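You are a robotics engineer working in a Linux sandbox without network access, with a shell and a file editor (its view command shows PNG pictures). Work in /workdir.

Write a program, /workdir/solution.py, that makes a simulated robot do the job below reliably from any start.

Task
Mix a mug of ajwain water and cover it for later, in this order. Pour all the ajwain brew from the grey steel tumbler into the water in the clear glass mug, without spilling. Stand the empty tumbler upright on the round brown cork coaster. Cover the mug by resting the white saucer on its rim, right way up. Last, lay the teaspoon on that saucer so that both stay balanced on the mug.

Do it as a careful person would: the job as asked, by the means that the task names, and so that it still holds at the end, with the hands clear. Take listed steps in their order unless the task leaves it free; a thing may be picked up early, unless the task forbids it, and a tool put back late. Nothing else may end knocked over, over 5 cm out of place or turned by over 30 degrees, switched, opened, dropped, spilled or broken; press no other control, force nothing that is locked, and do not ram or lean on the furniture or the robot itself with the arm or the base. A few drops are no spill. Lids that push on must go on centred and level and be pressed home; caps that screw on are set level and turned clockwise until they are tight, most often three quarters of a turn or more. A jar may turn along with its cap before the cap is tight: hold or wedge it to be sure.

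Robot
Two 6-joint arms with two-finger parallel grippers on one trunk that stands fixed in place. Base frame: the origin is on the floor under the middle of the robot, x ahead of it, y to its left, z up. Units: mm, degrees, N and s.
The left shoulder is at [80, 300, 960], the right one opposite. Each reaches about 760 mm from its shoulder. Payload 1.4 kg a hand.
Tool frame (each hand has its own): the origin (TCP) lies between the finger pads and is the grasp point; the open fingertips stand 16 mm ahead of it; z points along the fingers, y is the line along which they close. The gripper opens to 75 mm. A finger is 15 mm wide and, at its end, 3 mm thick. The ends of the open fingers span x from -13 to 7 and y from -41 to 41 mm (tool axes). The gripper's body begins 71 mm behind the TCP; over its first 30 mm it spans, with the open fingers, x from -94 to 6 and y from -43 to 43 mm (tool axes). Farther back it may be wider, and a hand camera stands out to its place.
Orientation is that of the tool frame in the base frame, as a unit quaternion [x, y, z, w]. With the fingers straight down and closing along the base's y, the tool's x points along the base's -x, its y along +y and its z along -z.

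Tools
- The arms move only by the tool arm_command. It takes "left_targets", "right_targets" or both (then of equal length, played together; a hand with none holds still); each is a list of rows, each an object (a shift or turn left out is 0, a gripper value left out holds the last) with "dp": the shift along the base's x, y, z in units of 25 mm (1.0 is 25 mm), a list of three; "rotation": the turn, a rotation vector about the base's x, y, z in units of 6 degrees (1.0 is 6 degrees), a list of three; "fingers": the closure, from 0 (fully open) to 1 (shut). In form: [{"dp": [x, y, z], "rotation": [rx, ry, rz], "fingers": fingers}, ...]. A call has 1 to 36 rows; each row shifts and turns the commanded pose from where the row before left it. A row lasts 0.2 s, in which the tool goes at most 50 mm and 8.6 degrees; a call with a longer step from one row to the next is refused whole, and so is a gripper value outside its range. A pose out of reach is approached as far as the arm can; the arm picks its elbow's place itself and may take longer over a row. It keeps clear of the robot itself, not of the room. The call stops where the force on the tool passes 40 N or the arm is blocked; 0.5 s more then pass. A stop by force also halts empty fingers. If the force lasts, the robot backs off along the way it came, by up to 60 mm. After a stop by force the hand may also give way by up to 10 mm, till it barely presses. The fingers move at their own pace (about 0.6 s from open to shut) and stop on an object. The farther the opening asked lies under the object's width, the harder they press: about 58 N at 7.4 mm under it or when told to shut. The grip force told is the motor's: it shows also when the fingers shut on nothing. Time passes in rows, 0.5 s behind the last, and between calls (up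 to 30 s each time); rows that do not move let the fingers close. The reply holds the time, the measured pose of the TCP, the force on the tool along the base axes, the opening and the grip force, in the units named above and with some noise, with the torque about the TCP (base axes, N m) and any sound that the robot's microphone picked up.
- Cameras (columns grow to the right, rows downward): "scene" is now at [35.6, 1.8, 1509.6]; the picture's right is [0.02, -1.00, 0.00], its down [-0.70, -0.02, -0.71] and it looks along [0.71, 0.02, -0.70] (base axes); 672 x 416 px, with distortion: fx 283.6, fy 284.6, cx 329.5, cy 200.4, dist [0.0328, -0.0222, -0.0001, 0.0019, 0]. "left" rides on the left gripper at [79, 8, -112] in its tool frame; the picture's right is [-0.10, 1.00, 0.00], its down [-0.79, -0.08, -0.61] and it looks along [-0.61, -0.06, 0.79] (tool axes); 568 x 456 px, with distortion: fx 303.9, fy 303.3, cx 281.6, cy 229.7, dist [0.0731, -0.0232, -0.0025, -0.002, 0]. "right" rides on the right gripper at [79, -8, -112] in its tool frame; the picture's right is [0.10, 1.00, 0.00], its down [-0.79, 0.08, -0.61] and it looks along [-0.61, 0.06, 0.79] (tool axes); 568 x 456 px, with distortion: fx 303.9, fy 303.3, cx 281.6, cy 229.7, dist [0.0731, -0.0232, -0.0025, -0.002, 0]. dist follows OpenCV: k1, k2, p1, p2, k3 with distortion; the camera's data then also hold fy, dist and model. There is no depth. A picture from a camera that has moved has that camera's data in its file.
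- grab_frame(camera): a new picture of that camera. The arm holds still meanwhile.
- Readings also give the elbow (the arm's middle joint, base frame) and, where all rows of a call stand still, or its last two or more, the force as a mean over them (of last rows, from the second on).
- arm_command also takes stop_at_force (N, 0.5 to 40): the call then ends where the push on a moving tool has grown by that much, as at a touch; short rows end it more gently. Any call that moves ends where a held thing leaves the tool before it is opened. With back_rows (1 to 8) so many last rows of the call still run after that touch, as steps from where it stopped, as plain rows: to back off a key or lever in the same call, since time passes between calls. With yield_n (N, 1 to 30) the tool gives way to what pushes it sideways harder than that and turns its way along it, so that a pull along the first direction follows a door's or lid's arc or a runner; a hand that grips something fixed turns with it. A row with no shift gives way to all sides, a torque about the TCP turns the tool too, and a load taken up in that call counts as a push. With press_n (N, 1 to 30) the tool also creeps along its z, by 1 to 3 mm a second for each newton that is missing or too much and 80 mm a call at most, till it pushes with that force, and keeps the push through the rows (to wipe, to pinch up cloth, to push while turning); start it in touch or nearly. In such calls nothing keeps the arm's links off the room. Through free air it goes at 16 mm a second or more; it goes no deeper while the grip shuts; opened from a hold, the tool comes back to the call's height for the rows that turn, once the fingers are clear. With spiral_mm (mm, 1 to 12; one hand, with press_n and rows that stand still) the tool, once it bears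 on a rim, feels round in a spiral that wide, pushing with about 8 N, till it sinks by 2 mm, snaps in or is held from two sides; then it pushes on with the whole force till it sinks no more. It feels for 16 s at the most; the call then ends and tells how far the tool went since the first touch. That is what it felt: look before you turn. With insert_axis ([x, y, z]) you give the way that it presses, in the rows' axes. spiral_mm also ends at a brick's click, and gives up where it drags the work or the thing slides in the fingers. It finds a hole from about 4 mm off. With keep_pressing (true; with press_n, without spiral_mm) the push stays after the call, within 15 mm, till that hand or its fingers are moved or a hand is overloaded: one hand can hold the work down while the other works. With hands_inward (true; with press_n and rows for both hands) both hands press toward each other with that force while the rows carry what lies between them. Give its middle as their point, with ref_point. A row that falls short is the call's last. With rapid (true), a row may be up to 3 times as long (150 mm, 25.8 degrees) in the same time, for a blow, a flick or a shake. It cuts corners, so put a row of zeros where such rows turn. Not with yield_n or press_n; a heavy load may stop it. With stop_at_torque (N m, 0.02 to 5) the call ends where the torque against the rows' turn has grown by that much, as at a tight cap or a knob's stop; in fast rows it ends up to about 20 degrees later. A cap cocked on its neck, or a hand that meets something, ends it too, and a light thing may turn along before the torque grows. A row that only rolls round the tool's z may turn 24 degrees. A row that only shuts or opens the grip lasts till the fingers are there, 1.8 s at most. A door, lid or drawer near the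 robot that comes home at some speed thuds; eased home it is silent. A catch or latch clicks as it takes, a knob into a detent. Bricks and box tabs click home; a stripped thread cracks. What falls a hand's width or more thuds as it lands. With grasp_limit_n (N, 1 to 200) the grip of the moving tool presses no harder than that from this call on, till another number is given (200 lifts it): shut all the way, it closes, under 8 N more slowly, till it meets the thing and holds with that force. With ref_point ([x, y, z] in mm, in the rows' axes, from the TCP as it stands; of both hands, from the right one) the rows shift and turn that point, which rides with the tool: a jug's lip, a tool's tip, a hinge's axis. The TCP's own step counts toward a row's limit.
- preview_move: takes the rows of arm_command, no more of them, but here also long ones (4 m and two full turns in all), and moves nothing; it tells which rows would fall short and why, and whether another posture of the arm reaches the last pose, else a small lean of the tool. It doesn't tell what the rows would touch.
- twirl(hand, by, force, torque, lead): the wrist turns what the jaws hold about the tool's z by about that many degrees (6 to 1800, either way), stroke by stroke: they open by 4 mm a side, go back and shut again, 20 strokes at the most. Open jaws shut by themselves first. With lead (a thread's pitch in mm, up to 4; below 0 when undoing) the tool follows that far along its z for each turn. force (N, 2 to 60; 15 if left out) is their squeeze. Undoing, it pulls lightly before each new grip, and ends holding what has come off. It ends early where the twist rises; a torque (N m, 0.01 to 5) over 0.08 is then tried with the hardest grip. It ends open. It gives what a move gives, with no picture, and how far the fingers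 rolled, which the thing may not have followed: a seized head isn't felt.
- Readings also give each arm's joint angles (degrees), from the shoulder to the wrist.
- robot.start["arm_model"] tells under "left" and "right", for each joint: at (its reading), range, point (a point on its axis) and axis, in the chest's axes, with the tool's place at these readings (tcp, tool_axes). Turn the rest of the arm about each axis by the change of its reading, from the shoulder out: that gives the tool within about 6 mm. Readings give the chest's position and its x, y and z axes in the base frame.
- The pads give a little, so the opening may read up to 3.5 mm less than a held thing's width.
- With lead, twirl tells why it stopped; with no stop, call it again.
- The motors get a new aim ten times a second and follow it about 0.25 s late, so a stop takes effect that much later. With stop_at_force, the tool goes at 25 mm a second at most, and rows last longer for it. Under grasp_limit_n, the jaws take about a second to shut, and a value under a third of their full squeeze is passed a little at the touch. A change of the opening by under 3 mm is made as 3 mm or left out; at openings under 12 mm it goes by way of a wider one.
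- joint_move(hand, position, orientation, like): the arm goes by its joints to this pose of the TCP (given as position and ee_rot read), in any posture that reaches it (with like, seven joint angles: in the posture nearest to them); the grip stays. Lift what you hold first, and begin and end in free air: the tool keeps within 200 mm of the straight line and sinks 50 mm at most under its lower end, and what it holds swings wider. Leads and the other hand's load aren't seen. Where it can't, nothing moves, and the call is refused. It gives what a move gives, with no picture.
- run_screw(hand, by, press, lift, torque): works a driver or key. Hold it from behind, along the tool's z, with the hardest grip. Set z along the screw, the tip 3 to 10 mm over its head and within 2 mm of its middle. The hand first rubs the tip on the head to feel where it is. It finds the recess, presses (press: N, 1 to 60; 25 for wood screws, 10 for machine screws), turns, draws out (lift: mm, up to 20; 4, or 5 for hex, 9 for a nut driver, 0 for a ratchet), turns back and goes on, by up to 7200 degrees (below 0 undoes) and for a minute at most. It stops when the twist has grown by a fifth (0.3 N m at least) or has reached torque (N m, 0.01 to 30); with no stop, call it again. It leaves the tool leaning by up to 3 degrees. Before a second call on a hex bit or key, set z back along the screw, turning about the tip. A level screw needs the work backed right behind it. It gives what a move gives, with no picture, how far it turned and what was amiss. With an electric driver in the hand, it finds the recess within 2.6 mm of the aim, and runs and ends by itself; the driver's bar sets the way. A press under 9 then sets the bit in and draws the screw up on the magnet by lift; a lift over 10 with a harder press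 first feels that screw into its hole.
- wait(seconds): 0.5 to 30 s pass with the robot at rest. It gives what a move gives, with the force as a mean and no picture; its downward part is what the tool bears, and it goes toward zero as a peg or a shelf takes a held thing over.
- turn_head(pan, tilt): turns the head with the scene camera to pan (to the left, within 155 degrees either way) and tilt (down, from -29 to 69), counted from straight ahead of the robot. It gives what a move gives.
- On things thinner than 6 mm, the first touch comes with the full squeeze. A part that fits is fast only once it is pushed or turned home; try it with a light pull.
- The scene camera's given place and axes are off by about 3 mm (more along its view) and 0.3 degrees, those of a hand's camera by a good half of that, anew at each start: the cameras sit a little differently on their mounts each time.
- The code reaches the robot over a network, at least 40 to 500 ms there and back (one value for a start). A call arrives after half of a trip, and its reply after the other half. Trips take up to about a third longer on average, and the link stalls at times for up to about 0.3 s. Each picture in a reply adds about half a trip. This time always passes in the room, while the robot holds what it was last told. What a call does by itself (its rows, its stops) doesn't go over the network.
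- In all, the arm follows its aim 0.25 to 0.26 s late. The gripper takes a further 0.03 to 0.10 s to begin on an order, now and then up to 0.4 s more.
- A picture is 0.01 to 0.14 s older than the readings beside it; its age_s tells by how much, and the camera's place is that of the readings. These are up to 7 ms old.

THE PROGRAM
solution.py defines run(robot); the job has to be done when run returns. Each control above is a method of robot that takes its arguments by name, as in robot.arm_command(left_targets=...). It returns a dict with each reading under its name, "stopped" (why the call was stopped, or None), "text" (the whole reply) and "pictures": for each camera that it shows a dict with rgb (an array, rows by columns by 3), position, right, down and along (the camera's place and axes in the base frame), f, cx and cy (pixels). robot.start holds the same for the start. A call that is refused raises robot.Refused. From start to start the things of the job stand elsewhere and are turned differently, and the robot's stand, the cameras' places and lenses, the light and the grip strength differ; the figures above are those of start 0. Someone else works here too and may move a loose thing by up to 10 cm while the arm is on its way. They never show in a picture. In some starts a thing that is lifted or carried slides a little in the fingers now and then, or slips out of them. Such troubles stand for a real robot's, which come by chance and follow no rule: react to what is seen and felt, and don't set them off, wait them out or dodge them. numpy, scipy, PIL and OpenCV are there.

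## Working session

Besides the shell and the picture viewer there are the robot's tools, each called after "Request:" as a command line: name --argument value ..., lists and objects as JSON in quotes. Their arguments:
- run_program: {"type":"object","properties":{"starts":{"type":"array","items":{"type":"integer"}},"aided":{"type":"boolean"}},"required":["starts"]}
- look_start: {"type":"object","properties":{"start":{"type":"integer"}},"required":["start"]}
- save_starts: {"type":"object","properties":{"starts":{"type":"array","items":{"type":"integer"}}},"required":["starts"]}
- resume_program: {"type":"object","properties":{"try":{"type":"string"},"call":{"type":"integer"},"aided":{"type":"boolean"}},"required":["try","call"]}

Start 0 reads:
clock: 0.0
left_position: [306.1, 297.9, 1033.1]
left_ee_rot: [0.004, 1.0, -0.003, 0.002]
left_wrist_force: [0.5, -0.3, 0.3]
left_ft_torque: [-0.02, -0.03, -0.02]
left_grip_width: 75.0
left_grip_force: 0.1
left_joint angles: [0.3, 4.8, 0.0, 87.4, 87.6, 89.7, -0.2]
left_elbow: [102.1, 299.8, 1223.0]
right_position: [234.9, -460.5, 1034.7]
right_ee_rot: [0.005, 1.0, 0.001, -0.004]
right_wrist_force: [0.1, 0.3, -0.4]
right_ft_torque: [-0.02, 0.03, -0.03]
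right_grip_width: 75.0
right_grip_force: 0.0
right_joint angles: [-36.2, 1.4, 0.0, 90.8, 88.3, 90.2, -35.6]
right_elbow: [81.0, -315.9, 1224.2]
chest position: [-0.1, 0.1, 960.0]
chest axes: [[1.0, 0.0, 0.0], [0.0, 1.0, 0.0], [0.0, 0.0, 1.0]]
head pan, tilt: [1.3, 44.6]
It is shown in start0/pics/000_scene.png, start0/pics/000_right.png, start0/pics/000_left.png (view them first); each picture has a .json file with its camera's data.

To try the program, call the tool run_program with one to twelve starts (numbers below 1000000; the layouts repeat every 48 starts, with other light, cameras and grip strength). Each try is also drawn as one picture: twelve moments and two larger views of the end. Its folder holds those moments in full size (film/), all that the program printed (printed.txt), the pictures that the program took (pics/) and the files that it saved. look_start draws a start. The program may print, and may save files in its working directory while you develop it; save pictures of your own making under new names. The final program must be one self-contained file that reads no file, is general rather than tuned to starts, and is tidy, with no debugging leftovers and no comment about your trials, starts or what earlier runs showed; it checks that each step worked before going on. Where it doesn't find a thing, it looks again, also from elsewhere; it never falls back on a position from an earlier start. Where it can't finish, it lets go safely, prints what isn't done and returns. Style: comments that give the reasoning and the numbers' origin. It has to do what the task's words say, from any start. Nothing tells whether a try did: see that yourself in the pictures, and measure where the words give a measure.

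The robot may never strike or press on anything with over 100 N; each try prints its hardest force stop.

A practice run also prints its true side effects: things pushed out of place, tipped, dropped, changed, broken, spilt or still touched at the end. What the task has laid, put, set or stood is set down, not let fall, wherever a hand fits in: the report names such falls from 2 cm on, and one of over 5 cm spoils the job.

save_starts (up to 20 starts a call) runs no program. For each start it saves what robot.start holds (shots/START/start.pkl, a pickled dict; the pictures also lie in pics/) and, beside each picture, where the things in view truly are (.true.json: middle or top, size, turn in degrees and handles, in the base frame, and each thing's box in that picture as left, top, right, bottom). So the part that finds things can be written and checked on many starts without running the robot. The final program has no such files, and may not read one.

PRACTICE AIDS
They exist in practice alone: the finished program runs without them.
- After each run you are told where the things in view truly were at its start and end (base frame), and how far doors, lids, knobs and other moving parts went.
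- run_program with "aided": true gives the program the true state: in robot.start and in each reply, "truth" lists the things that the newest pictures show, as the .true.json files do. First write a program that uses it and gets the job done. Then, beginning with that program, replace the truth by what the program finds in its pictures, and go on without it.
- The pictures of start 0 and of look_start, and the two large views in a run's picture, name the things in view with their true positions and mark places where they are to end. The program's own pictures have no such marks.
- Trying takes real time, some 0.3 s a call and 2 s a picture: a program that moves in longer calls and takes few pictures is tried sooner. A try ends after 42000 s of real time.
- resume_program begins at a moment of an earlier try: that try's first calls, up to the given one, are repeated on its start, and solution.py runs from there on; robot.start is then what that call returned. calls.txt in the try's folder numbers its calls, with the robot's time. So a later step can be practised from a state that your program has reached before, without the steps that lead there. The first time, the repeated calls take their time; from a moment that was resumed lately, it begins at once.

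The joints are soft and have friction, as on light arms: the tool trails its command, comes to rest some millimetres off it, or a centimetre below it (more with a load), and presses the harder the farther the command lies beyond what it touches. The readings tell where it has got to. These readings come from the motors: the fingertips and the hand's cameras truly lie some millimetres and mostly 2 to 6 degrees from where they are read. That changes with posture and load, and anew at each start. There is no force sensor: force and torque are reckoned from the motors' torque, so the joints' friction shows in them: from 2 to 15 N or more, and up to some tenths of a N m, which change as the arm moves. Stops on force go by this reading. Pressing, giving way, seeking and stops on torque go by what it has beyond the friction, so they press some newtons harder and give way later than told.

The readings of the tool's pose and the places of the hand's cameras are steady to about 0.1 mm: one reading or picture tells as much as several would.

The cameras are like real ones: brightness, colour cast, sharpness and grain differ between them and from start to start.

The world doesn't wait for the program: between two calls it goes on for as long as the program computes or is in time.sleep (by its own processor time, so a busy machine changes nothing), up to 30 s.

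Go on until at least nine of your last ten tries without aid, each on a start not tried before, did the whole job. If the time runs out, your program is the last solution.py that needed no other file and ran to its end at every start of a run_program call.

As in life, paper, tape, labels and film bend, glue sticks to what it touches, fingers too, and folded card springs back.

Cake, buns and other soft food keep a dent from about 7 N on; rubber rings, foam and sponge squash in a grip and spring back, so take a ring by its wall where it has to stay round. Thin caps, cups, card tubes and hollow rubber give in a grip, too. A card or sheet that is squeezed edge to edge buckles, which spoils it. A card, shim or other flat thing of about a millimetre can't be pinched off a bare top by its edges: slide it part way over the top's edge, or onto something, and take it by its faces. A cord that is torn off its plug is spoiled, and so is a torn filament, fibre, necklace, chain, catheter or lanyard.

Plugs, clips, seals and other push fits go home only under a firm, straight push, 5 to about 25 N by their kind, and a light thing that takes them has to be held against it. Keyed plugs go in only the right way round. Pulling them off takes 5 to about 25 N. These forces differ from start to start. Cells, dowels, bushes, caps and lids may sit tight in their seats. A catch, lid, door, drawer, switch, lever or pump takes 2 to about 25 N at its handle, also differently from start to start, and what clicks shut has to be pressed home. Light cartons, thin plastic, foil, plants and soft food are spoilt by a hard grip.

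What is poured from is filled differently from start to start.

```bash
cd /workdir; ls -laR . | head -50; cat start0/pics/*.json; nproc; free -g; python3 -c "import cv2, scipy, numpy; print(cv2.__version__, scipy.__version__, numpy.__version__)"; pip list 2>/dev/null
```

```text
.:
total 16
drwxr-xr-x  4 agent agent 4096 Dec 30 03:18 .
drwxr-xr-x 22 root  root  4096 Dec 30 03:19 ..
drwxr-xr-x  2 agent agent 4096 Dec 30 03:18 pics
drwxr-xr-x  3 agent agent 4096 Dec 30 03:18 start0

./pics:
total 8
drwxr-xr-x 2 agent agent 4096 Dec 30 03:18 .
drwxr-xr-x 4 agent agent 4096 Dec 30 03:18 ..

./start0:
total 12
drwxr-xr-x 3 agent agent 4096 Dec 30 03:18 .
drwxr-xr-x 4 agent agent 4096 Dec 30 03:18 ..
drwxr-xr-x 2 agent agent 4096 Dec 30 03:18 pics

./start0/pics:
total 1060
drwxr-xr-x 2 agent agent   4096 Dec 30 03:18 .
drwxr-xr-x 3 agent agent   4096 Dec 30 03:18 ..
-rw-r--r-- 1 agent agent    273 Jan  1  1970 000_left.json
-rw-r--r-- 1 agent agent 348045 Jan  1  1970 000_left.png
-rw-r--r-- 1 agent agent    275 Jan  1  1970 000_right.json
-rw-r--r-- 1 agent agent 334548 Jan  1  1970 000_right.png
-rw-r--r-- 1 agent agent    272 Jan  1  1970 000_scene.json
-rw-r--r-- 1 agent agent 379299 Jan  1  1970 000_scene.png
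{"position": [227.0, 307.4, 1145.4], "right": [0.1074, 0.9942, -0.005], "down": [0.7828, -0.0814, 0.6169], "along": [0.613, -0.0702, -0.787], "f": 303.9, "cx": 281.6, "cy": 229.7, "fy": 303.3, "dist": [0.0731, -0.0232, -0.0025, -0.002, 0], "model": "radial", "age_s": 0.03}{"position": [157.2, -467.9, 1148.0], "right": [-0.0857, 0.9963, 0.0031], "down": [0.792, 0.0663, 0.6069], "along": [0.6044, 0.0545, -0.7948], "f": 303.9, "cx": 281.6, "cy": 229.7, "fy": 303.3, "dist": [0.0731, -0.0232, -0.0025, -0.002, 0], "model": "radial", "age_s": 0.033}{"position": [35.6, 1.8, 1509.6], "right": [0.0221, -0.9998, 0.0], "down": [-0.7015, -0.0155, -0.7125], "along": [0.7124, 0.0157, -0.7016], "f": 283.6, "cx": 329.5, "cy": 200.4, "fy": 284.6, "dist": [0.0328, -0.0222, -0.0001, 0.0019, 0], "model": "radial", "age_s": 0.036}2
               total        used        free      shared  buff/cache   available
Mem:               3           0           3           0           0           3
Swap:              0           0           0
4.12.0 1.16.1 2.3.5
```

View /workdir/start0/pics/000_scene.png

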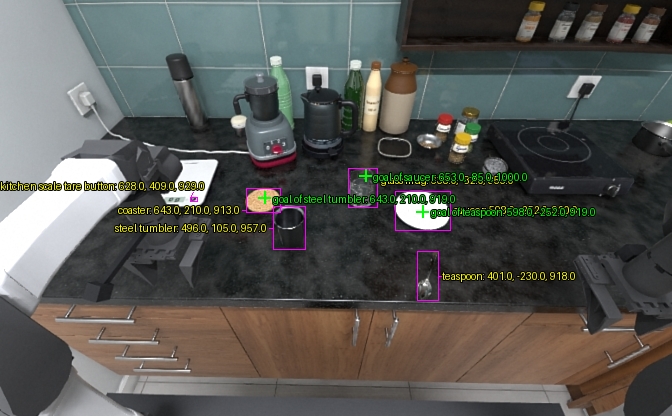

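View /workdir/start0/pics/000_left.png

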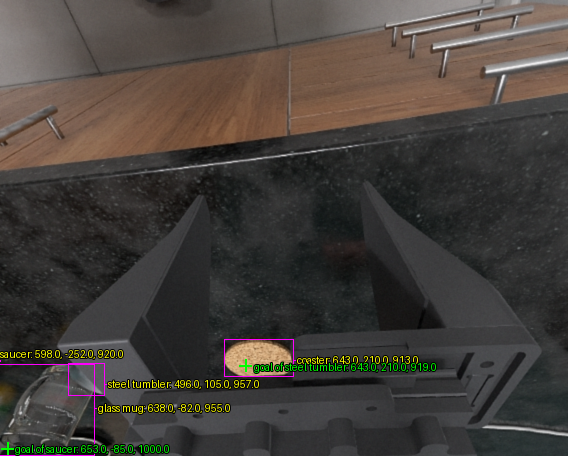

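View /workdir/start0/pics/000_right.png

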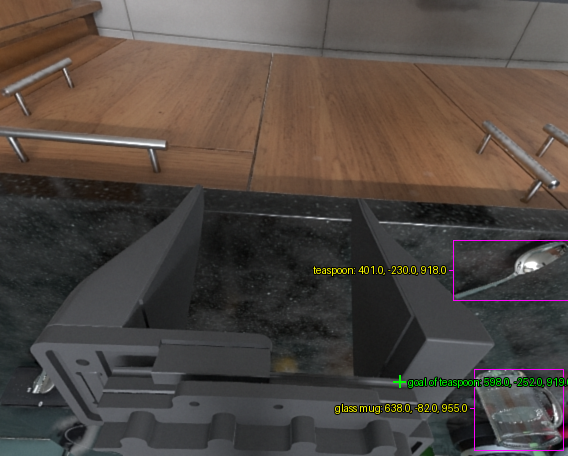

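Request:
save_starts --starts '[0,1,2,3,4,5,6,7,8,9,10,11,12,13,14,15,16,17,18,19]'

```text
shots/0: start.pkl, pics/000_scene.true.json, pics/000_right.true.json, pics/000_left.true.json
shots/1: start.pkl, pics/000_scene.true.json, pics/000_right.true.json, pics/000_left.true.json
shots/2: start.pkl, pics/000_scene.true.json, pics/000_right.true.json, pics/000_left.true.json
shots/3: start.pkl, pics/000_scene.true.json, pics/000_right.true.json, pics/000_left.true.json
shots/4: start.pkl, pics/000_scene.true.json, pics/000_right.true.json, pics/000_left.true.json
shots/5: start.pkl, pics/000_scene.true.json, pics/000_right.true.json, pics/000_left.true.json
shots/6: start.pkl, pics/000_scene.true.json, pics/000_right.true.json, pics/000_left.true.json
shots/7: start.pkl, pics/000_scene.true.json, pics/000_right.true.json, pics/000_left.true.json
shots/8: start.pkl, pics/000_scene.true.json, pics/000_right.true.json, pics/000_left.true.json
shots/9: start.pkl, pics/000_scene.true.json, pics/000_right.true.json, pics/000_left.true.json
shots/10: start.pkl, pics/000_scene.true.json, pics/000_right.true.json, pics/000_left.true.json
shots/11: start.pkl, pics/000_scene.true.json, pics/000_right.true.json, pics/000_left.true.json
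shots/12: start.pkl, pics/000_scene.true.json, pics/000_right.true.json, pics/000_left.true.json
shots/13: start.pkl, pics/000_scene.true.json, pics/000_right.true.json, pics/000_left.true.json
shots/14: start.pkl, pics/000_scene.true.json, pics/000_right.true.json, pics/000_left.true.json
shots/15: start.pkl, pics/000_scene.true.json, pics/000_right.true.json, pics/000_left.true.json
shots/16: start.pkl, pics/000_scene.true.json, pics/000_right.true.json, pics/000_left.true.json
shots/17: start.pkl, pics/000_scene.true.json, pics/000_right.true.json, pics/000_left.true.json
shots/18: start.pkl, pics/000_scene.true.json, pics/000_right.true.json, pics/000_left.true.json
shots/19: start.pkl, pics/000_scene.true.json, pics/000_right.true.json, pics/000_left.true.json
```

```bash
cd /workdir; ls -R shots/0; cat shots/0/pics/*scene*.true.json; python3 -c "
import pickle
d=pickle.load(open('shots/0/start.pkl','rb'))
for k,v in d.items():
    if k=='pictures':
        for c,p in v.items(): print(c,{kk:(vv if kk!='rgb' else vv.shape) for kk,vv in p.items()})
    else: print(k,':',v)
"
```

```text
shots/0:
pics
start.pkl

shots/0/pics:
000_left.json
000_left.png
000_left.true.json
000_right.json
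000_right.png
000_right.true.json
000_scene.json
000_scene.png
000_scene.true.json
{"time_s": 0.0, "things": [{"name": "steel tumbler", "centre": [496.0, 105.0, 957.0], "size": [76.0, 74.0, 93.0], "yaw": -104.0, "tilt": 0, "foot_top_z": [910.0, 1003.0], "box": [273, 206, 305, 249]}, {"name": "glass mug", "centre": [638.0, -82.0, 955.0], "size": [108.0, 77.0, 90.0], "yaw": 169.0, "tilt": 0, "foot_top_z": [910.0, 1000.0], "handles": [[589.0, -72.0, 966.0]], "box": [348, 168, 377, 207]}, {"name": "coaster", "centre": [643.0, 210.0, 913.0], "size": [100.0, 100.0, 6.0], "yaw": -127.0, "tilt": 0, "foot_top_z": [910.0, 916.0], "box": [246, 188, 280, 212]}, {"name": "saucer", "centre": [598.0, -252.0, 920.0], "size": [150.0, 148.0, 20.0], "yaw": -147.0, "tilt": 0, "foot_top_z": [910.0, 930.0], "box": [395, 191, 450, 230]}, {"name": "rim of the glass mug", "top": [653.0, -85.0, 1000.0], "size": [78.0, 78.0], "yaw": -23.0}, {"name": "teaspoon", "centre": [401.0, -230.0, 918.0], "size": [149.0, 32.0, 15.0], "yaw": 153.0, "tilt": 0, "foot_top_z": [910.0, 925.0], "handles": [[420.0, -239.0, 917.0]], "box": [417, 251, 438, 300]}, {"name": "kitchen scale tare button", "centre": [628.0, 409.0, 929.0], "handles": [[628.0, 409.0, 931.0]], "moves": "slides", "axis": [0.0, 0.0, -1.0], "now": -0.0, "shut_open": [0.0, 2.0], "box": [190, 197, 197, 201]}]}stopped : None
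text : clock: 0.0
left_position: [306.1, 297.9, 1033.1]
left_ee_rot: [0.004, 1.0, -0.003, 0.002]
left_wrist_force: [0.5, -0.3, 0.3]
left_ft_torque: [-0.02, -0.03, -0.02]
left_grip_width: 75.0
left_grip_force: 0.1
left_joint angles: [0.3, 4.8, 0.0, 87.4, 87.6, 89.7, -0.2]
left_elbow: [102.1, 299.8, 1223.0]
right_position: [234.9, -460.5, 1034.7]
right_ee_rot: [0.005, 1.0, 0.001, -0.004]
right_wrist_force: [0.1, 0.3, -0.4]
right_ft_torque: [-0.02, 0.03, -0.03]
right_grip_width: 75.0
right_grip_force: 0.0
right_joint angles: [-36.2, 1.4, 0.0, 90.8, 88.3, 90.2, -35.6]
right_elbow: [81.0, -315.9, 1224.2]
chest position: [-0.1, 0.1, 960.0]
chest axes: [[1.0, 0.0, 0.0], [0.0, 1.0, 0.0], [0.0, 0.0, 1.0]]
head pan, tilt: [1.3, 44.6]
clock : 0.0
left_position : [306.1, 297.9, 1033.1]
left_ee_rot : [0.004, 1.0, -0.003, 0.002]
left_wrist_force : [0.5, -0.3, 0.3]
left_ft_torque : [-0.02, -0.03, -0.02]
left_grip_width : 75.0
left_grip_force : 0.1
left_joint angles : [0.3, 4.8, 0.0, 87.4, 87.6, 89.7, -0.2]
left_elbow : [102.1, 299.8, 1223.0]
right_position : [234.9, -460.5, 1034.7]
right_ee_rot : [0.005, 1.0, 0.001, -0.004]
right_wrist_force : [0.1, 0.3, -0.4]
right_ft_torque : [-0.02, 0.03, -0.03]
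right_grip_width : 75.0
right_grip_force : 0.0
right_joint angles : [-36.2, 1.4, 0.0, 90.8, 88.3, 90.2, -35.6]
right_elbow : [81.0, -315.9, 1224.2]
chest position : [-0.1, 0.1, 960.0]
chest axes : [[1.0, 0.0, 0.0], [0.0, 1.0, 0.0], [0.0, 0.0, 1.0]]
head pan, tilt : [1.3, 44.6]
scene {'position': array([  35.6,    1.8, 1509.6]), 'right': array([ 0.0221, -0.9998,  0.    ]), 'down': array([-0.7015, -0.0155, -0.7125]), 'along': array([ 0.7124,  0.0157, -0.7016]), 'f': 283.6, 'cx': 329.5, 'cy': 200.4, 'fy': 284.6, 'dist': array([ 0.0328, -0.0222, -0.0001,  0.0019,  0.    ]), 'model': 'radial', 'age_s': 0.036, 'rgb': (416, 672, 3)}
right {'position': array([ 157.2, -467.9, 1148. ]), 'right': array([-0.0857,  0.9963,  0.0031]), 'down': array([0.792 , 0.0663, 0.6069]), 'along': array([ 0.6044,  0.0545, -0.7948]), 'f': 303.9, 'cx': 281.6, 'cy': 229.7, 'fy': 303.3, 'dist': array([ 0.0731, -0.0232, -0.0025, -0.002 ,  0.    ]), 'model': 'radial', 'age_s': 0.033, 'rgb': (456, 568, 3)}
left {'position': array([ 227. ,  307.4, 1145.4]), 'right': array([ 0.1074,  0.9942, -0.005 ]), 'down': array([ 0.7828, -0.0814,  0.6169]), 'along': array([ 0.613 , -0.0702, -0.787 ]), 'f': 303.9, 'cx': 281.6, 'cy': 229.7, 'fy': 303.3, 'dist': array([ 0.0731, -0.0232, -0.0025, -0.002 ,  0.    ]), 'model': 'radial', 'age_s': 0.03, 'rgb': (456, 568, 3)}
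arm_model : {'left': {'at': [0.29, 4.77, 0.0, 87.42, 87.57, 89.65, -0.18], 'range': [[-148.0, 173.0], [-88.0, 118.0], [0.0, 0.0], [2.0, 175.0], [-88.0, 88.0], [2.0, 178.0], [-118.0, 118.0]], 'point': [[60.0, 300.0, -40.9], [80.0, 299.9, 0.0], [80.0, 299.9, 0.0], [102.0, 299.8, 263.1], [349.1, 298.5, 313.7], [388.9, 298.3, 239.8], [349.5, 298.3, 204.4]], 'axis': [[0.0, 0.0, -1.0], [0.0051, 1.0, 0.0], [0.0, 0.0, 0.0], [0.0051, 1.0, 0.0], [0.0051, 1.0, 0.0], [1.0, -0.0051, 0.0041], [-0.004, 0.0061, 1.0]], 'slides': [False, False, False, False, False, False, False], 'tcp': [306.1, 297.9, 73.2], 'tool_axes': [[-1.0, 0.0082, -0.0041], [0.0082, 0.9999, -0.006], [0.004, -0.0061, -1.0]]}, 'right': {'at': [-36.2, 1.39, 0.0, 90.76, 88.29, 90.19, -35.61], 'range': [[-148.0, 173.0], [-88.0, 118.0], [0.0, 0.0], [2.0, 175.0], [-88.0, 88.0], [2.0, 178.0], [-118.0, 118.0]], 'point': [[60.0, -300.0, -40.9], [76.2, -311.8, 0.0], [76.2, -311.8, 0.0], [81.3, -315.6, 263.9], [280.7, -461.5, 314.7], [312.1, -484.5, 240.4], [279.9, -461.1, 205.4]], 'axis': [[0.0, 0.0, 1.0], [0.5906, 0.807, 0.0], [0.0, 0.0, 0.0], [0.5906, 0.807, 0.0], [0.5906, 0.807, 0.0], [-0.807, 0.5906, 0.0077], [-0.0081, 0.0019, -1.0]], 'slides': [False, False, False, False, False, False, False], 'tcp': [234.9, -460.4, 74.8], 'tool_axes': [[-0.9999, 0.0102, 0.0082], [0.0102, 0.9999, 0.0018], [-0.0081, 0.0019, -1.0]]}}
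```

Request:
save_starts --starts '[20,21,22,23,24,25,26,27,28,29,30,31,32,33,34,35,36,37,38,39]'

```text
shots/20: start.pkl, pics/000_scene.true.json, pics/000_right.true.json, pics/000_left.true.json
shots/21: start.pkl, pics/000_scene.true.json, pics/000_right.true.json, pics/000_left.true.json
shots/22: start.pkl, pics/000_scene.true.json, pics/000_right.true.json, pics/000_left.true.json
shots/23: start.pkl, pics/000_scene.true.json, pics/000_right.true.json, pics/000_left.true.json
shots/24: start.pkl, pics/000_scene.true.json, pics/000_right.true.json, pics/000_left.true.json
shots/25: start.pkl, pics/000_scene.true.json, pics/000_right.true.json, pics/000_left.true.json
shots/26: start.pkl, pics/000_scene.true.json, pics/000_right.true.json, pics/000_left.true.json
shots/27: start.pkl, pics/000_scene.true.json, pics/000_right.true.json, pics/000_left.true.json
shots/28: start.pkl, pics/000_scene.true.json, pics/000_right.true.json, pics/000_left.true.json
shots/29: start.pkl, pics/000_scene.true.json, pics/000_right.true.json, pics/000_left.true.json
shots/30: start.pkl, pics/000_scene.true.json, pics/000_right.true.json, pics/000_left.true.json
shots/31: start.pkl, pics/000_scene.true.json, pics/000_right.true.json, pics/000_left.true.json
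shots/32: start.pkl, pics/000_scene.true.json, pics/000_right.true.json, pics/000_left.true.json
shots/33: start.pkl, pics/000_scene.true.json, pics/000_right.true.json, pics/000_left.true.json
shots/34: start.pkl, pics/000_scene.true.json, pics/000_right.true.json, pics/000_left.true.json
shots/35: start.pkl, pics/000_scene.true.json, pics/000_right.true.json, pics/000_left.true.json
shots/36: start.pkl, pics/000_scene.true.json, pics/000_right.true.json, pics/000_left.true.json
shots/37: start.pkl, pics/000_scene.true.json, pics/000_right.true.json, pics/000_left.true.json
shots/38: start.pkl, pics/000_scene.true.json, pics/000_right.true.json, pics/000_left.true.json
shots/39: start.pkl, pics/000_scene.true.json, pics/000_right.true.json, pics/000_left.true.json
```

Request:
save_starts --starts '[40,41,42,43,44,45,46,47,48,49,50,51,52,53,54,55,56,57,58,59]'

```text
shots/40: start.pkl, pics/000_scene.true.json, pics/000_right.true.json, pics/000_left.true.json
shots/41: start.pkl, pics/000_scene.true.json, pics/000_right.true.json, pics/000_left.true.json
shots/42: start.pkl, pics/000_scene.true.json, pics/000_right.true.json, pics/000_left.true.json
shots/43: start.pkl, pics/000_scene.true.json, pics/000_right.true.json, pics/000_left.true.json
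shots/44: start.pkl, pics/000_scene.true.json, pics/000_right.true.json, pics/000_left.true.json
shots/45: start.pkl, pics/000_scene.true.json, pics/000_right.true.json, pics/000_left.true.json
shots/46: start.pkl, pics/000_scene.true.json, pics/000_right.true.json, pics/000_left.true.json
shots/47: start.pkl, pics/000_scene.true.json, pics/000_right.true.json, pics/000_left.true.json
shots/48: start.pkl, pics/000_scene.true.json, pics/000_right.true.json, pics/000_left.true.json
shots/49: start.pkl, pics/000_scene.true.json, pics/000_right.true.json, pics/000_left.true.json
shots/50: start.pkl, pics/000_scene.true.json, pics/000_right.true.json, pics/000_left.true.json
shots/51: start.pkl, pics/000_scene.true.json, pics/000_right.true.json, pics/000_left.true.json
shots/52: start.pkl, pics/000_scene.true.json, pics/000_right.true.json, pics/000_left.true.json
shots/53: start.pkl, pics/000_scene.true.json, pics/000_right.true.json, pics/000_left.true.json
shots/54: start.pkl, pics/000_scene.true.json, pics/000_right.true.json, pics/000_left.true.json
shots/55: start.pkl, pics/000_scene.true.json, pics/000_right.true.json, pics/000_left.true.json
shots/56: start.pkl, pics/000_scene.true.json, pics/000_right.true.json, pics/000_left.true.json
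shots/57: start.pkl, pics/000_scene.true.json, pics/000_right.true.json, pics/000_left.true.json
shots/58: start.pkl, pics/000_scene.true.json, pics/000_right.true.json, pics/000_left.true.json
shots/59: start.pkl, pics/000_scene.true.json, pics/000_right.true.json, pics/000_left.true.json
```

```bash
cd /workdir; python3 -c "
import json,pickle
for s in range(60):
    t=json.load(open(f'shots/{s}/pics/000_scene.true.json'))['things']
    d=pickle.load(open(f'shots/{s}/start.pkl','rb'))
    T={x['name']:x for x in t}
    o=f'{s:2d} '
    for n in ['steel tumbler','glass mug','coaster','saucer','teaspoon']:
        if n in T:
            x=T[n]; o+='%s(%d,%d,%d y%d s%s) '%(n[:2]+n[-1],*x['centre'],x['yaw'],'x'.join(str(int(v)) for v in x['size']))
        else: o+=n+' MISSING '
    print(o, d['chest position'][2])
"
```

```text
 0 str(496,105,957 y-104 s76x74x93) glg(638,-82,955 y169 s108x77x90) cor(643,210,913 y-127 s100x100x6) sar(598,-252,920 y-147 s150x148x20) ten(401,-230,918 y153 s149x32x15)  960.0
 1 str(575,161,957 y64 s76x74x93) glg(635,-100,955 y0 s108x77x90) cor(614,31,913 y25 s100x100x6) sar(700,-259,920 y120 s150x148x20) ten(470,-80,918 y120 s149x32x15)  960.1
 2 str(456,103,957 y-33 s76x74x93) glg(614,52,955 y166 s108x77x90) cor(687,206,913 y-61 s100x100x6) sar(633,-233,920 y139 s150x148x20) ten(377,-146,918 y-58 s149x32x15)  960.1
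 3 str(408,154,957 y-113 s76x74x93) glg(680,27,955 y13 s108x77x90) cor(606,144,913 y85 s100x100x6) sar(595,-201,920 y-140 s150x148x20) ten(395,-204,918 y5 s149x32x15)  960.2
 4 str(428,152,957 y124 s76x74x93) glg(655,-23,955 y28 s108x77x90) cor(664,216,913 y126 s100x100x6) sar(607,-266,920 y-125 s150x148x20) ten(431,-40,918 y-24 s149x32x15)  960.0
 5 str(515,276,957 y-23 s76x74x93) glg(539,17,955 y-169 s108x77x90) cor(689,156,913 y-38 s100x100x6) sar(644,-175,920 y154 s150x148x20) ten(387,-122,918 y-179 s149x32x15)  960.1
 6 str(616,-77,957 y101 s76x74x93) glg(680,-205,955 y-107 s108x77x90) cor(754,-43,913 y-179 s100x100x6) sar(684,-387,920 y16 s150x148x20) ten(427,-268,918 y-105 s149x32x15)  960.0
 7 str(486,-29,957 y-5 s76x74x93) glg(669,-124,955 y155 s108x77x90) cor(670,22,913 y107 s100x100x6) sar(702,-365,920 y71 s150x148x20) ten(506,-356,918 y46 s149x32x15)  960.0
 8 str(510,129,957 y6 s76x74x93) glg(473,-16,955 y77 s108x77x90) cor(653,157,913 y40 s100x100x6) sar(626,-236,920 y-55 s150x148x20) ten(434,-175,918 y141 s149x32x15)  959.9
 9 str(488,124,957 y9 s76x74x93) glg(615,-48,955 y100 s108x77x90) cor(717,264,913 y-173 s100x100x6) sar(704,-244,920 y-28 s150x148x20) ten(502,-109,918 y69 s149x32x15)  960.0
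10 str(526,229,957 y97 s76x74x93) glg(563,-86,955 y116 s108x77x90) cor(551,88,913 y31 s100x100x6) sar(547,-300,920 y-4 s150x148x20) ten(417,-65,918 y-96 s149x32x15)  960.1
11 str(628,278,957 y-34 s76x74x93) glg(612,4,955 y7 s108x77x90) cor(732,142,913 y-121 s100x100x6) sar(590,-201,920 y105 s150x148x20) ten(479,53,918 y-49 s149x32x15)  959.9
12 str(571,237,957 y32 s76x74x93) glg(582,-33,955 y-89 s108x77x90) cor(634,99,913 y-165 s100x100x6) sar(652,-299,920 y77 s150x148x20) ten(388,-44,918 y-95 s149x32x15)  959.9
13 str(508,99,957 y-74 s76x74x93) glg(691,-51,955 y124 s108x77x90) cor(659,129,913 y40 s100x100x6) sar(621,-229,920 y155 s150x148x20) ten(415,-85,918 y129 s149x32x15)  960.1
14 str(495,154,957 y86 s76x74x93) glg(686,-100,955 y80 s108x77x90) cor(749,44,913 y-95 s100x100x6) sar(633,-284,920 y-90 s150x148x20) ten(487,-316,918 y-128 s149x32x15)  959.9
15 str(555,153,957 y108 s76x74x93) glg(565,-17,955 y-19 s108x77x90) cor(676,179,913 y175 s100x100x6) sar(659,-164,920 y-85 s150x148x20) ten(441,-169,918 y169 s149x32x15)  960.1
16 str(539,118,957 y167 s76x74x93) glg(526,-127,955 y-99 s108x77x90) cor(682,97,913 y-140 s100x100x6) sar(609,-292,920 y79 s150x148x20) ten(393,-98,918 y83 s149x32x15)  959.9
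17 str(408,132,957 y-158 s76x74x93) glg(506,-51,955 y-83 s108x77x90) cor(616,118,913 y67 s100x100x6) sar(674,-176,920 y-136 s150x148x20) ten(398,-105,918 y-98 s149x32x15)  960.0
18 str(485,174,957 y-50 s76x74x93) glg(648,-30,955 y168 s108x77x90) cor(642,198,913 y-28 s100x100x6) sar(642,-253,920 y-142 s150x148x20) ten(426,-253,918 y131 s149x32x15)  960.0
19 str(548,288,957 y-180 s76x74x93) glg(712,0,955 y46 s108x77x90) cor(695,268,913 y176 s100x100x6) sar(680,-207,920 y-31 s150x148x20) ten(466,-21,918 y-10 s149x32x15)  960.1
20 str(458,147,957 y-58 s76x74x93) glg(605,-111,955 y-87 s108x77x90) cor(628,167,913 y93 s100x100x6) sar(564,-374,920 y-82 s150x148x20) ten(470,-122,918 y-170 s149x32x15)  960.0
21 str(514,425,957 y-56 s76x74x93) glg(598,124,955 y-144 s108x77x90) cor(691,276,913 y21 s100x100x6) sar(627,-94,920 y-96 s150x148x20) ten(467,104,918 y-75 s149x32x15)  959.9
22 str(471,80,957 y-144 s76x74x93) glg(758,-50,955 y50 s108x77x90) cor(609,133,913 y-137 s100x100x6) sar(690,-306,920 y-82 s150x148x20) ten(555,-112,918 y-82 s149x32x15)  960.0
23 str(462,114,957 y114 s76x74x93) glg(590,-143,955 y-31 s108x77x90) cor(664,170,913 y89 s100x100x6) sar(705,-301,920 y95 s150x148x20) ten(466,-86,918 y84 s149x32x15)  960.2
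24 str(642,321,957 y57 s76x74x93) glg(743,-9,955 y9 s108x77x90) cor(816,230,913 y78 s100x100x6) sar(641,-170,920 y-76 s150x148x20) ten(545,53,918 y76 s149x32x15)  960.0
25 str(463,-36,957 y-70 s76x74x93) glg(544,-175,955 y-77 s108x77x90) cor(812,-112,913 y7 s100x100x6) sar(719,-361,920 y50 s150x148x20) ten(419,-203,918 y92 s149x32x15)  960.1
26 str(458,112,957 y142 s76x74x93) glg(624,-18,955 y-165 s108x77x90) cor(674,171,913 y143 s100x100x6) sar(626,-257,920 y-99 s150x148x20) ten(400,-116,918 y102 s149x32x15)  959.9
27 str(520,136,957 y-4 s76x74x93) glg(588,-24,955 y159 s108x77x90) cor(658,184,913 y-36 s100x100x6) sar(620,-297,920 y29 s150x148x20) ten(438,-67,918 y47 s149x32x15)  960.0
28 str(491,282,957 y0 s76x74x93) glg(608,-33,955 y-29 s108x77x90) cor(745,208,913 y-162 s100x100x6) sar(521,-232,920 y-114 s150x148x20) ten(492,20,918 y-109 s149x32x15)  960.0
29 str(459,232,957 y-39 s76x74x93) glg(531,-87,955 y-106 s108x77x90) cor(650,59,913 y-169 s100x100x6) sar(613,-296,920 y64 s150x148x20) ten(372,-217,918 y-100 s149x32x15)  960.1
30 str(463,68,957 y-178 s76x74x93) glg(632,90,955 y54 s108x77x90) cor(761,57,913 y-86 s100x100x6) sar(650,-198,920 y116 s150x148x20) ten(438,-63,918 y-125 s149x32x15)  959.9
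31 str(492,38,957 y-43 s76x74x93) glg(681,-162,955 y11 s108x77x90) cor(690,132,913 y-161 s100x100x6) sar(505,-378,920 y70 s150x148x20) ten(373,-126,918 y-93 s149x32x15)  960.1
32 str(464,48,957 y-141 s76x74x93) glg(667,-35,955 y-115 s108x77x90) cor(708,126,913 y-146 s100x100x6) sar(685,-287,920 y-159 s150x148x20) ten(482,-216,918 y108 s149x32x15)  960.0
33 str(484,166,957 y-107 s76x74x93) glg(698,40,955 y-153 s108x77x90) cor(651,245,913 y-115 s100x100x6) sar(642,-231,920 y-161 s150x148x20) ten(447,-145,918 y84 s149x32x15)  959.9
34 str(532,161,957 y-94 s76x74x93) glg(569,43,955 y114 s108x77x90) cor(788,44,913 y61 s100x100x6) sar(642,-187,920 y-113 s150x148x20) ten(426,-178,918 y107 s149x32x15)  960.2
35 str(471,94,957 y-27 s76x74x93) glg(701,37,955 y-1 s108x77x90) cor(644,289,913 y118 s100x100x6) sar(675,-177,920 y87 s150x148x20) ten(423,-104,918 y-64 s149x32x15)  960.1
36 str(456,236,957 y-174 s76x74x93) glg(634,-38,955 y-3 s108x77x90) cor(662,72,913 y86 s100x100x6) sar(690,-256,920 y-75 s150x148x20) ten(404,-108,918 y175 s149x32x15)  960.1
37 str(405,159,957 y79 s76x74x93) glg(601,-29,955 y78 s108x77x90) cor(731,37,913 y-100 s100x100x6) sar(653,-218,920 y153 s150x148x20) ten(413,-61,918 y153 s149x32x15)  960.0
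38 str(479,232,957 y77 s76x74x93) glg(582,-82,955 y76 s108x77x90) cor(671,174,913 y166 s100x100x6) sar(584,-331,920 y-75 s150x148x20) ten(425,-255,918 y116 s149x32x15)  960.1
39 str(484,248,957 y49 s76x74x93) glg(557,-36,955 y-44 s108x77x90) cor(552,106,913 y76 s100x100x6) sar(655,-277,920 y159 s150x148x20) ten(392,-136,918 y-117 s149x32x15)  960.2
40 str(460,161,957 y8 s76x74x93) glg(592,30,955 y84 s108x77x90) cor(765,27,913 y-138 s100x100x6) sar(644,-145,920 y-9 s150x148x20) ten(513,-48,918 y-95 s149x32x15)  959.9
41 str(511,168,957 y94 s76x74x93) glg(620,-46,955 y18 s108x77x90) cor(665,132,913 y-15 s100x100x6) sar(667,-255,920 y45 s150x148x20) ten(384,-143,918 y69 s149x32x15)  959.9
42 str(374,169,957 y132 s76x74x93) glg(544,19,955 y57 s108x77x90) cor(649,234,913 y178 s100x100x6) sar(634,-218,920 y-2 s150x148x20) ten(400,17,918 y37 s149x32x15)  959.9
43 str(446,204,957 y-174 s76x74x93) glg(458,-32,955 y-102 s108x77x90) cor(595,66,913 y82 s100x100x6) sar(670,-218,920 y45 s150x148x20) ten(405,-174,918 y-142 s149x32x15)  960.1
44 str(486,188,957 y160 s76x74x93) glg(662,-143,955 y15 s108x77x90) cor(634,98,913 y112 s100x100x6) sar(529,-319,920 y-150 s150x148x20) ten(468,-29,918 y160 s149x32x15)  960.0
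45 str(506,202,957 y17 s76x74x93) glg(574,66,955 y-172 s108x77x90) cor(774,170,913 y-56 s100x100x6) sar(721,-110,920 y-149 s150x148x20) ten(463,-69,918 y156 s149x32x15)  960.1
46 str(536,89,957 y-52 s76x74x93) glg(546,-144,955 y-67 s108x77x90) cor(724,-84,913 y22 s100x100x6) sar(645,-369,920 y-135 s150x148x20) ten(389,-193,918 y-31 s149x32x15)  960.0
47 str(453,62,957 y3 s76x74x93) glg(681,-19,955 y163 s108x77x90) cor(677,246,913 y-163 s100x100x6) sar(668,-257,920 y-85 s150x148x20) ten(415,-160,918 y78 s149x32x15)  960.0
48 str(496,105,957 y-104 s76x74x93) glg(638,-82,955 y169 s108x77x90) cor(643,210,913 y-127 s100x100x6) sar(598,-252,920 y-147 s150x148x20) ten(401,-230,918 y153 s149x32x15)  960.0
49 str(575,161,957 y64 s76x74x93) glg(635,-100,955 y0 s108x77x90) cor(614,31,913 y25 s100x100x6) sar(700,-259,920 y120 s150x148x20) ten(470,-80,918 y120 s149x32x15)  960.1
50 str(456,103,957 y-33 s76x74x93) glg(614,52,955 y166 s108x77x90) cor(687,206,913 y-61 s100x100x6) sar(633,-233,920 y139 s150x148x20) ten(377,-146,918 y-58 s149x32x15)  959.9
51 str(408,154,957 y-113 s76x74x93) glg(680,27,955 y13 s108x77x90) cor(606,144,913 y85 s100x100x6) sar(595,-201,920 y-140 s150x148x20) ten(395,-204,918 y5 s149x32x15)  960.0
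52 str(428,152,957 y125 s76x74x93) glg(655,-23,955 y28 s108x77x90) cor(664,216,913 y126 s100x100x6) sar(607,-266,920 y-125 s150x148x20) ten(431,-40,918 y-24 s149x32x15)  959.7
53 str(515,276,957 y-23 s76x74x93) glg(539,17,955 y-169 s108x77x90) cor(689,156,913 y-38 s100x100x6) sar(644,-175,920 y154 s150x148x20) ten(387,-122,918 y-179 s149x32x15)  960.0
54 str(616,-77,957 y101 s76x74x93) glg(680,-205,955 y-107 s108x77x90) cor(754,-43,913 y-179 s100x100x6) sar(684,-387,920 y16 s150x148x20) ten(427,-268,918 y-105 s149x32x15)  960.0
55 str(486,-29,957 y-5 s76x74x93) glg(669,-124,955 y155 s108x77x90) cor(670,22,913 y107 s100x100x6) sar(702,-365,920 y71 s150x148x20) ten(506,-356,918 y46 s149x32x15)  959.9
56 str(510,129,957 y6 s76x74x93) glg(473,-16,955 y77 s108x77x90) cor(653,157,913 y40 s100x100x6) sar(626,-236,920 y-55 s150x148x20) ten(434,-175,918 y141 s149x32x15)  960.0
57 str(488,124,957 y9 s76x74x93) glg(615,-48,955 y100 s108x77x90) cor(717,264,913 y-173 s100x100x6) sar(704,-244,920 y-28 s150x148x20) ten(502,-109,918 y69 s149x32x15)  960.0
58 str(526,229,957 y98 s76x74x93) glg(563,-86,955 y116 s108x77x90) cor(551,88,913 y31 s100x100x6) sar(547,-300,920 y-4 s150x148x20) ten(417,-65,918 y-96 s149x32x15)  959.8
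59 str(628,278,957 y-34 s76x74x93) glg(612,4,955 y7 s108x77x90) cor(732,142,913 y-121 s100x100x6) sar(590,-201,920 y105 s150x148x20) ten(479,53,918 y-49 s149x32x15)  960.2
```

```bash
cd /workdir; mkdir -p dev; cat > dev/mont.py <<'E'
import cv2,pickle,sys,numpy as np
ss=[int(a) for a in sys.argv[2:]]
ims=[]
for s in ss:
    d=pickle.load(open(f'shots/{s}/start.pkl','rb'))
    im=cv2.cvtColor(d['pictures']['scene']['rgb'],cv2.COLOR_RGB2BGR).copy()
    cv2.putText(im,str(s),(5,20),0,0.7,(0,255,255),2)
    ims.append(im)
print([i.shape for i in ims])
h=max(i.shape[0] for i in ims);w=max(i.shape[1] for i in ims)
ims=[cv2.copyMakeBorder(i,0,h-i.shape[0],0,w-i.shape[1],0) for i in ims]
rows=[np.hstack(ims[i:i+3]) for i in range(0,len(ims),3)]
cv2.imwrite(sys.argv[1],np.vstack(rows))
E
python3 dev/mont.py dev/m1.png 1 2 3 4 5 6 7 8 9; python3 -c "
import cv2,pickle
d=pickle.load(open('shots/0/start.pkl','rb'))
im=cv2.cvtColor(d['pictures']['scene']['rgb'],cv2.COLOR_RGB2BGR)
cv2.imwrite('dev/z.png',cv2.resize(im[140:320,220:480],None,fx=5,fy=5,interpolation=cv2.INTER_CUBIC))"
```

```text
[(416, 672, 3), (416, 672, 3), (416, 672, 3), (416, 672, 3), (416, 672, 3), (416, 672, 3), (416, 672, 3), (416, 672, 3), (416, 672, 3)]
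```

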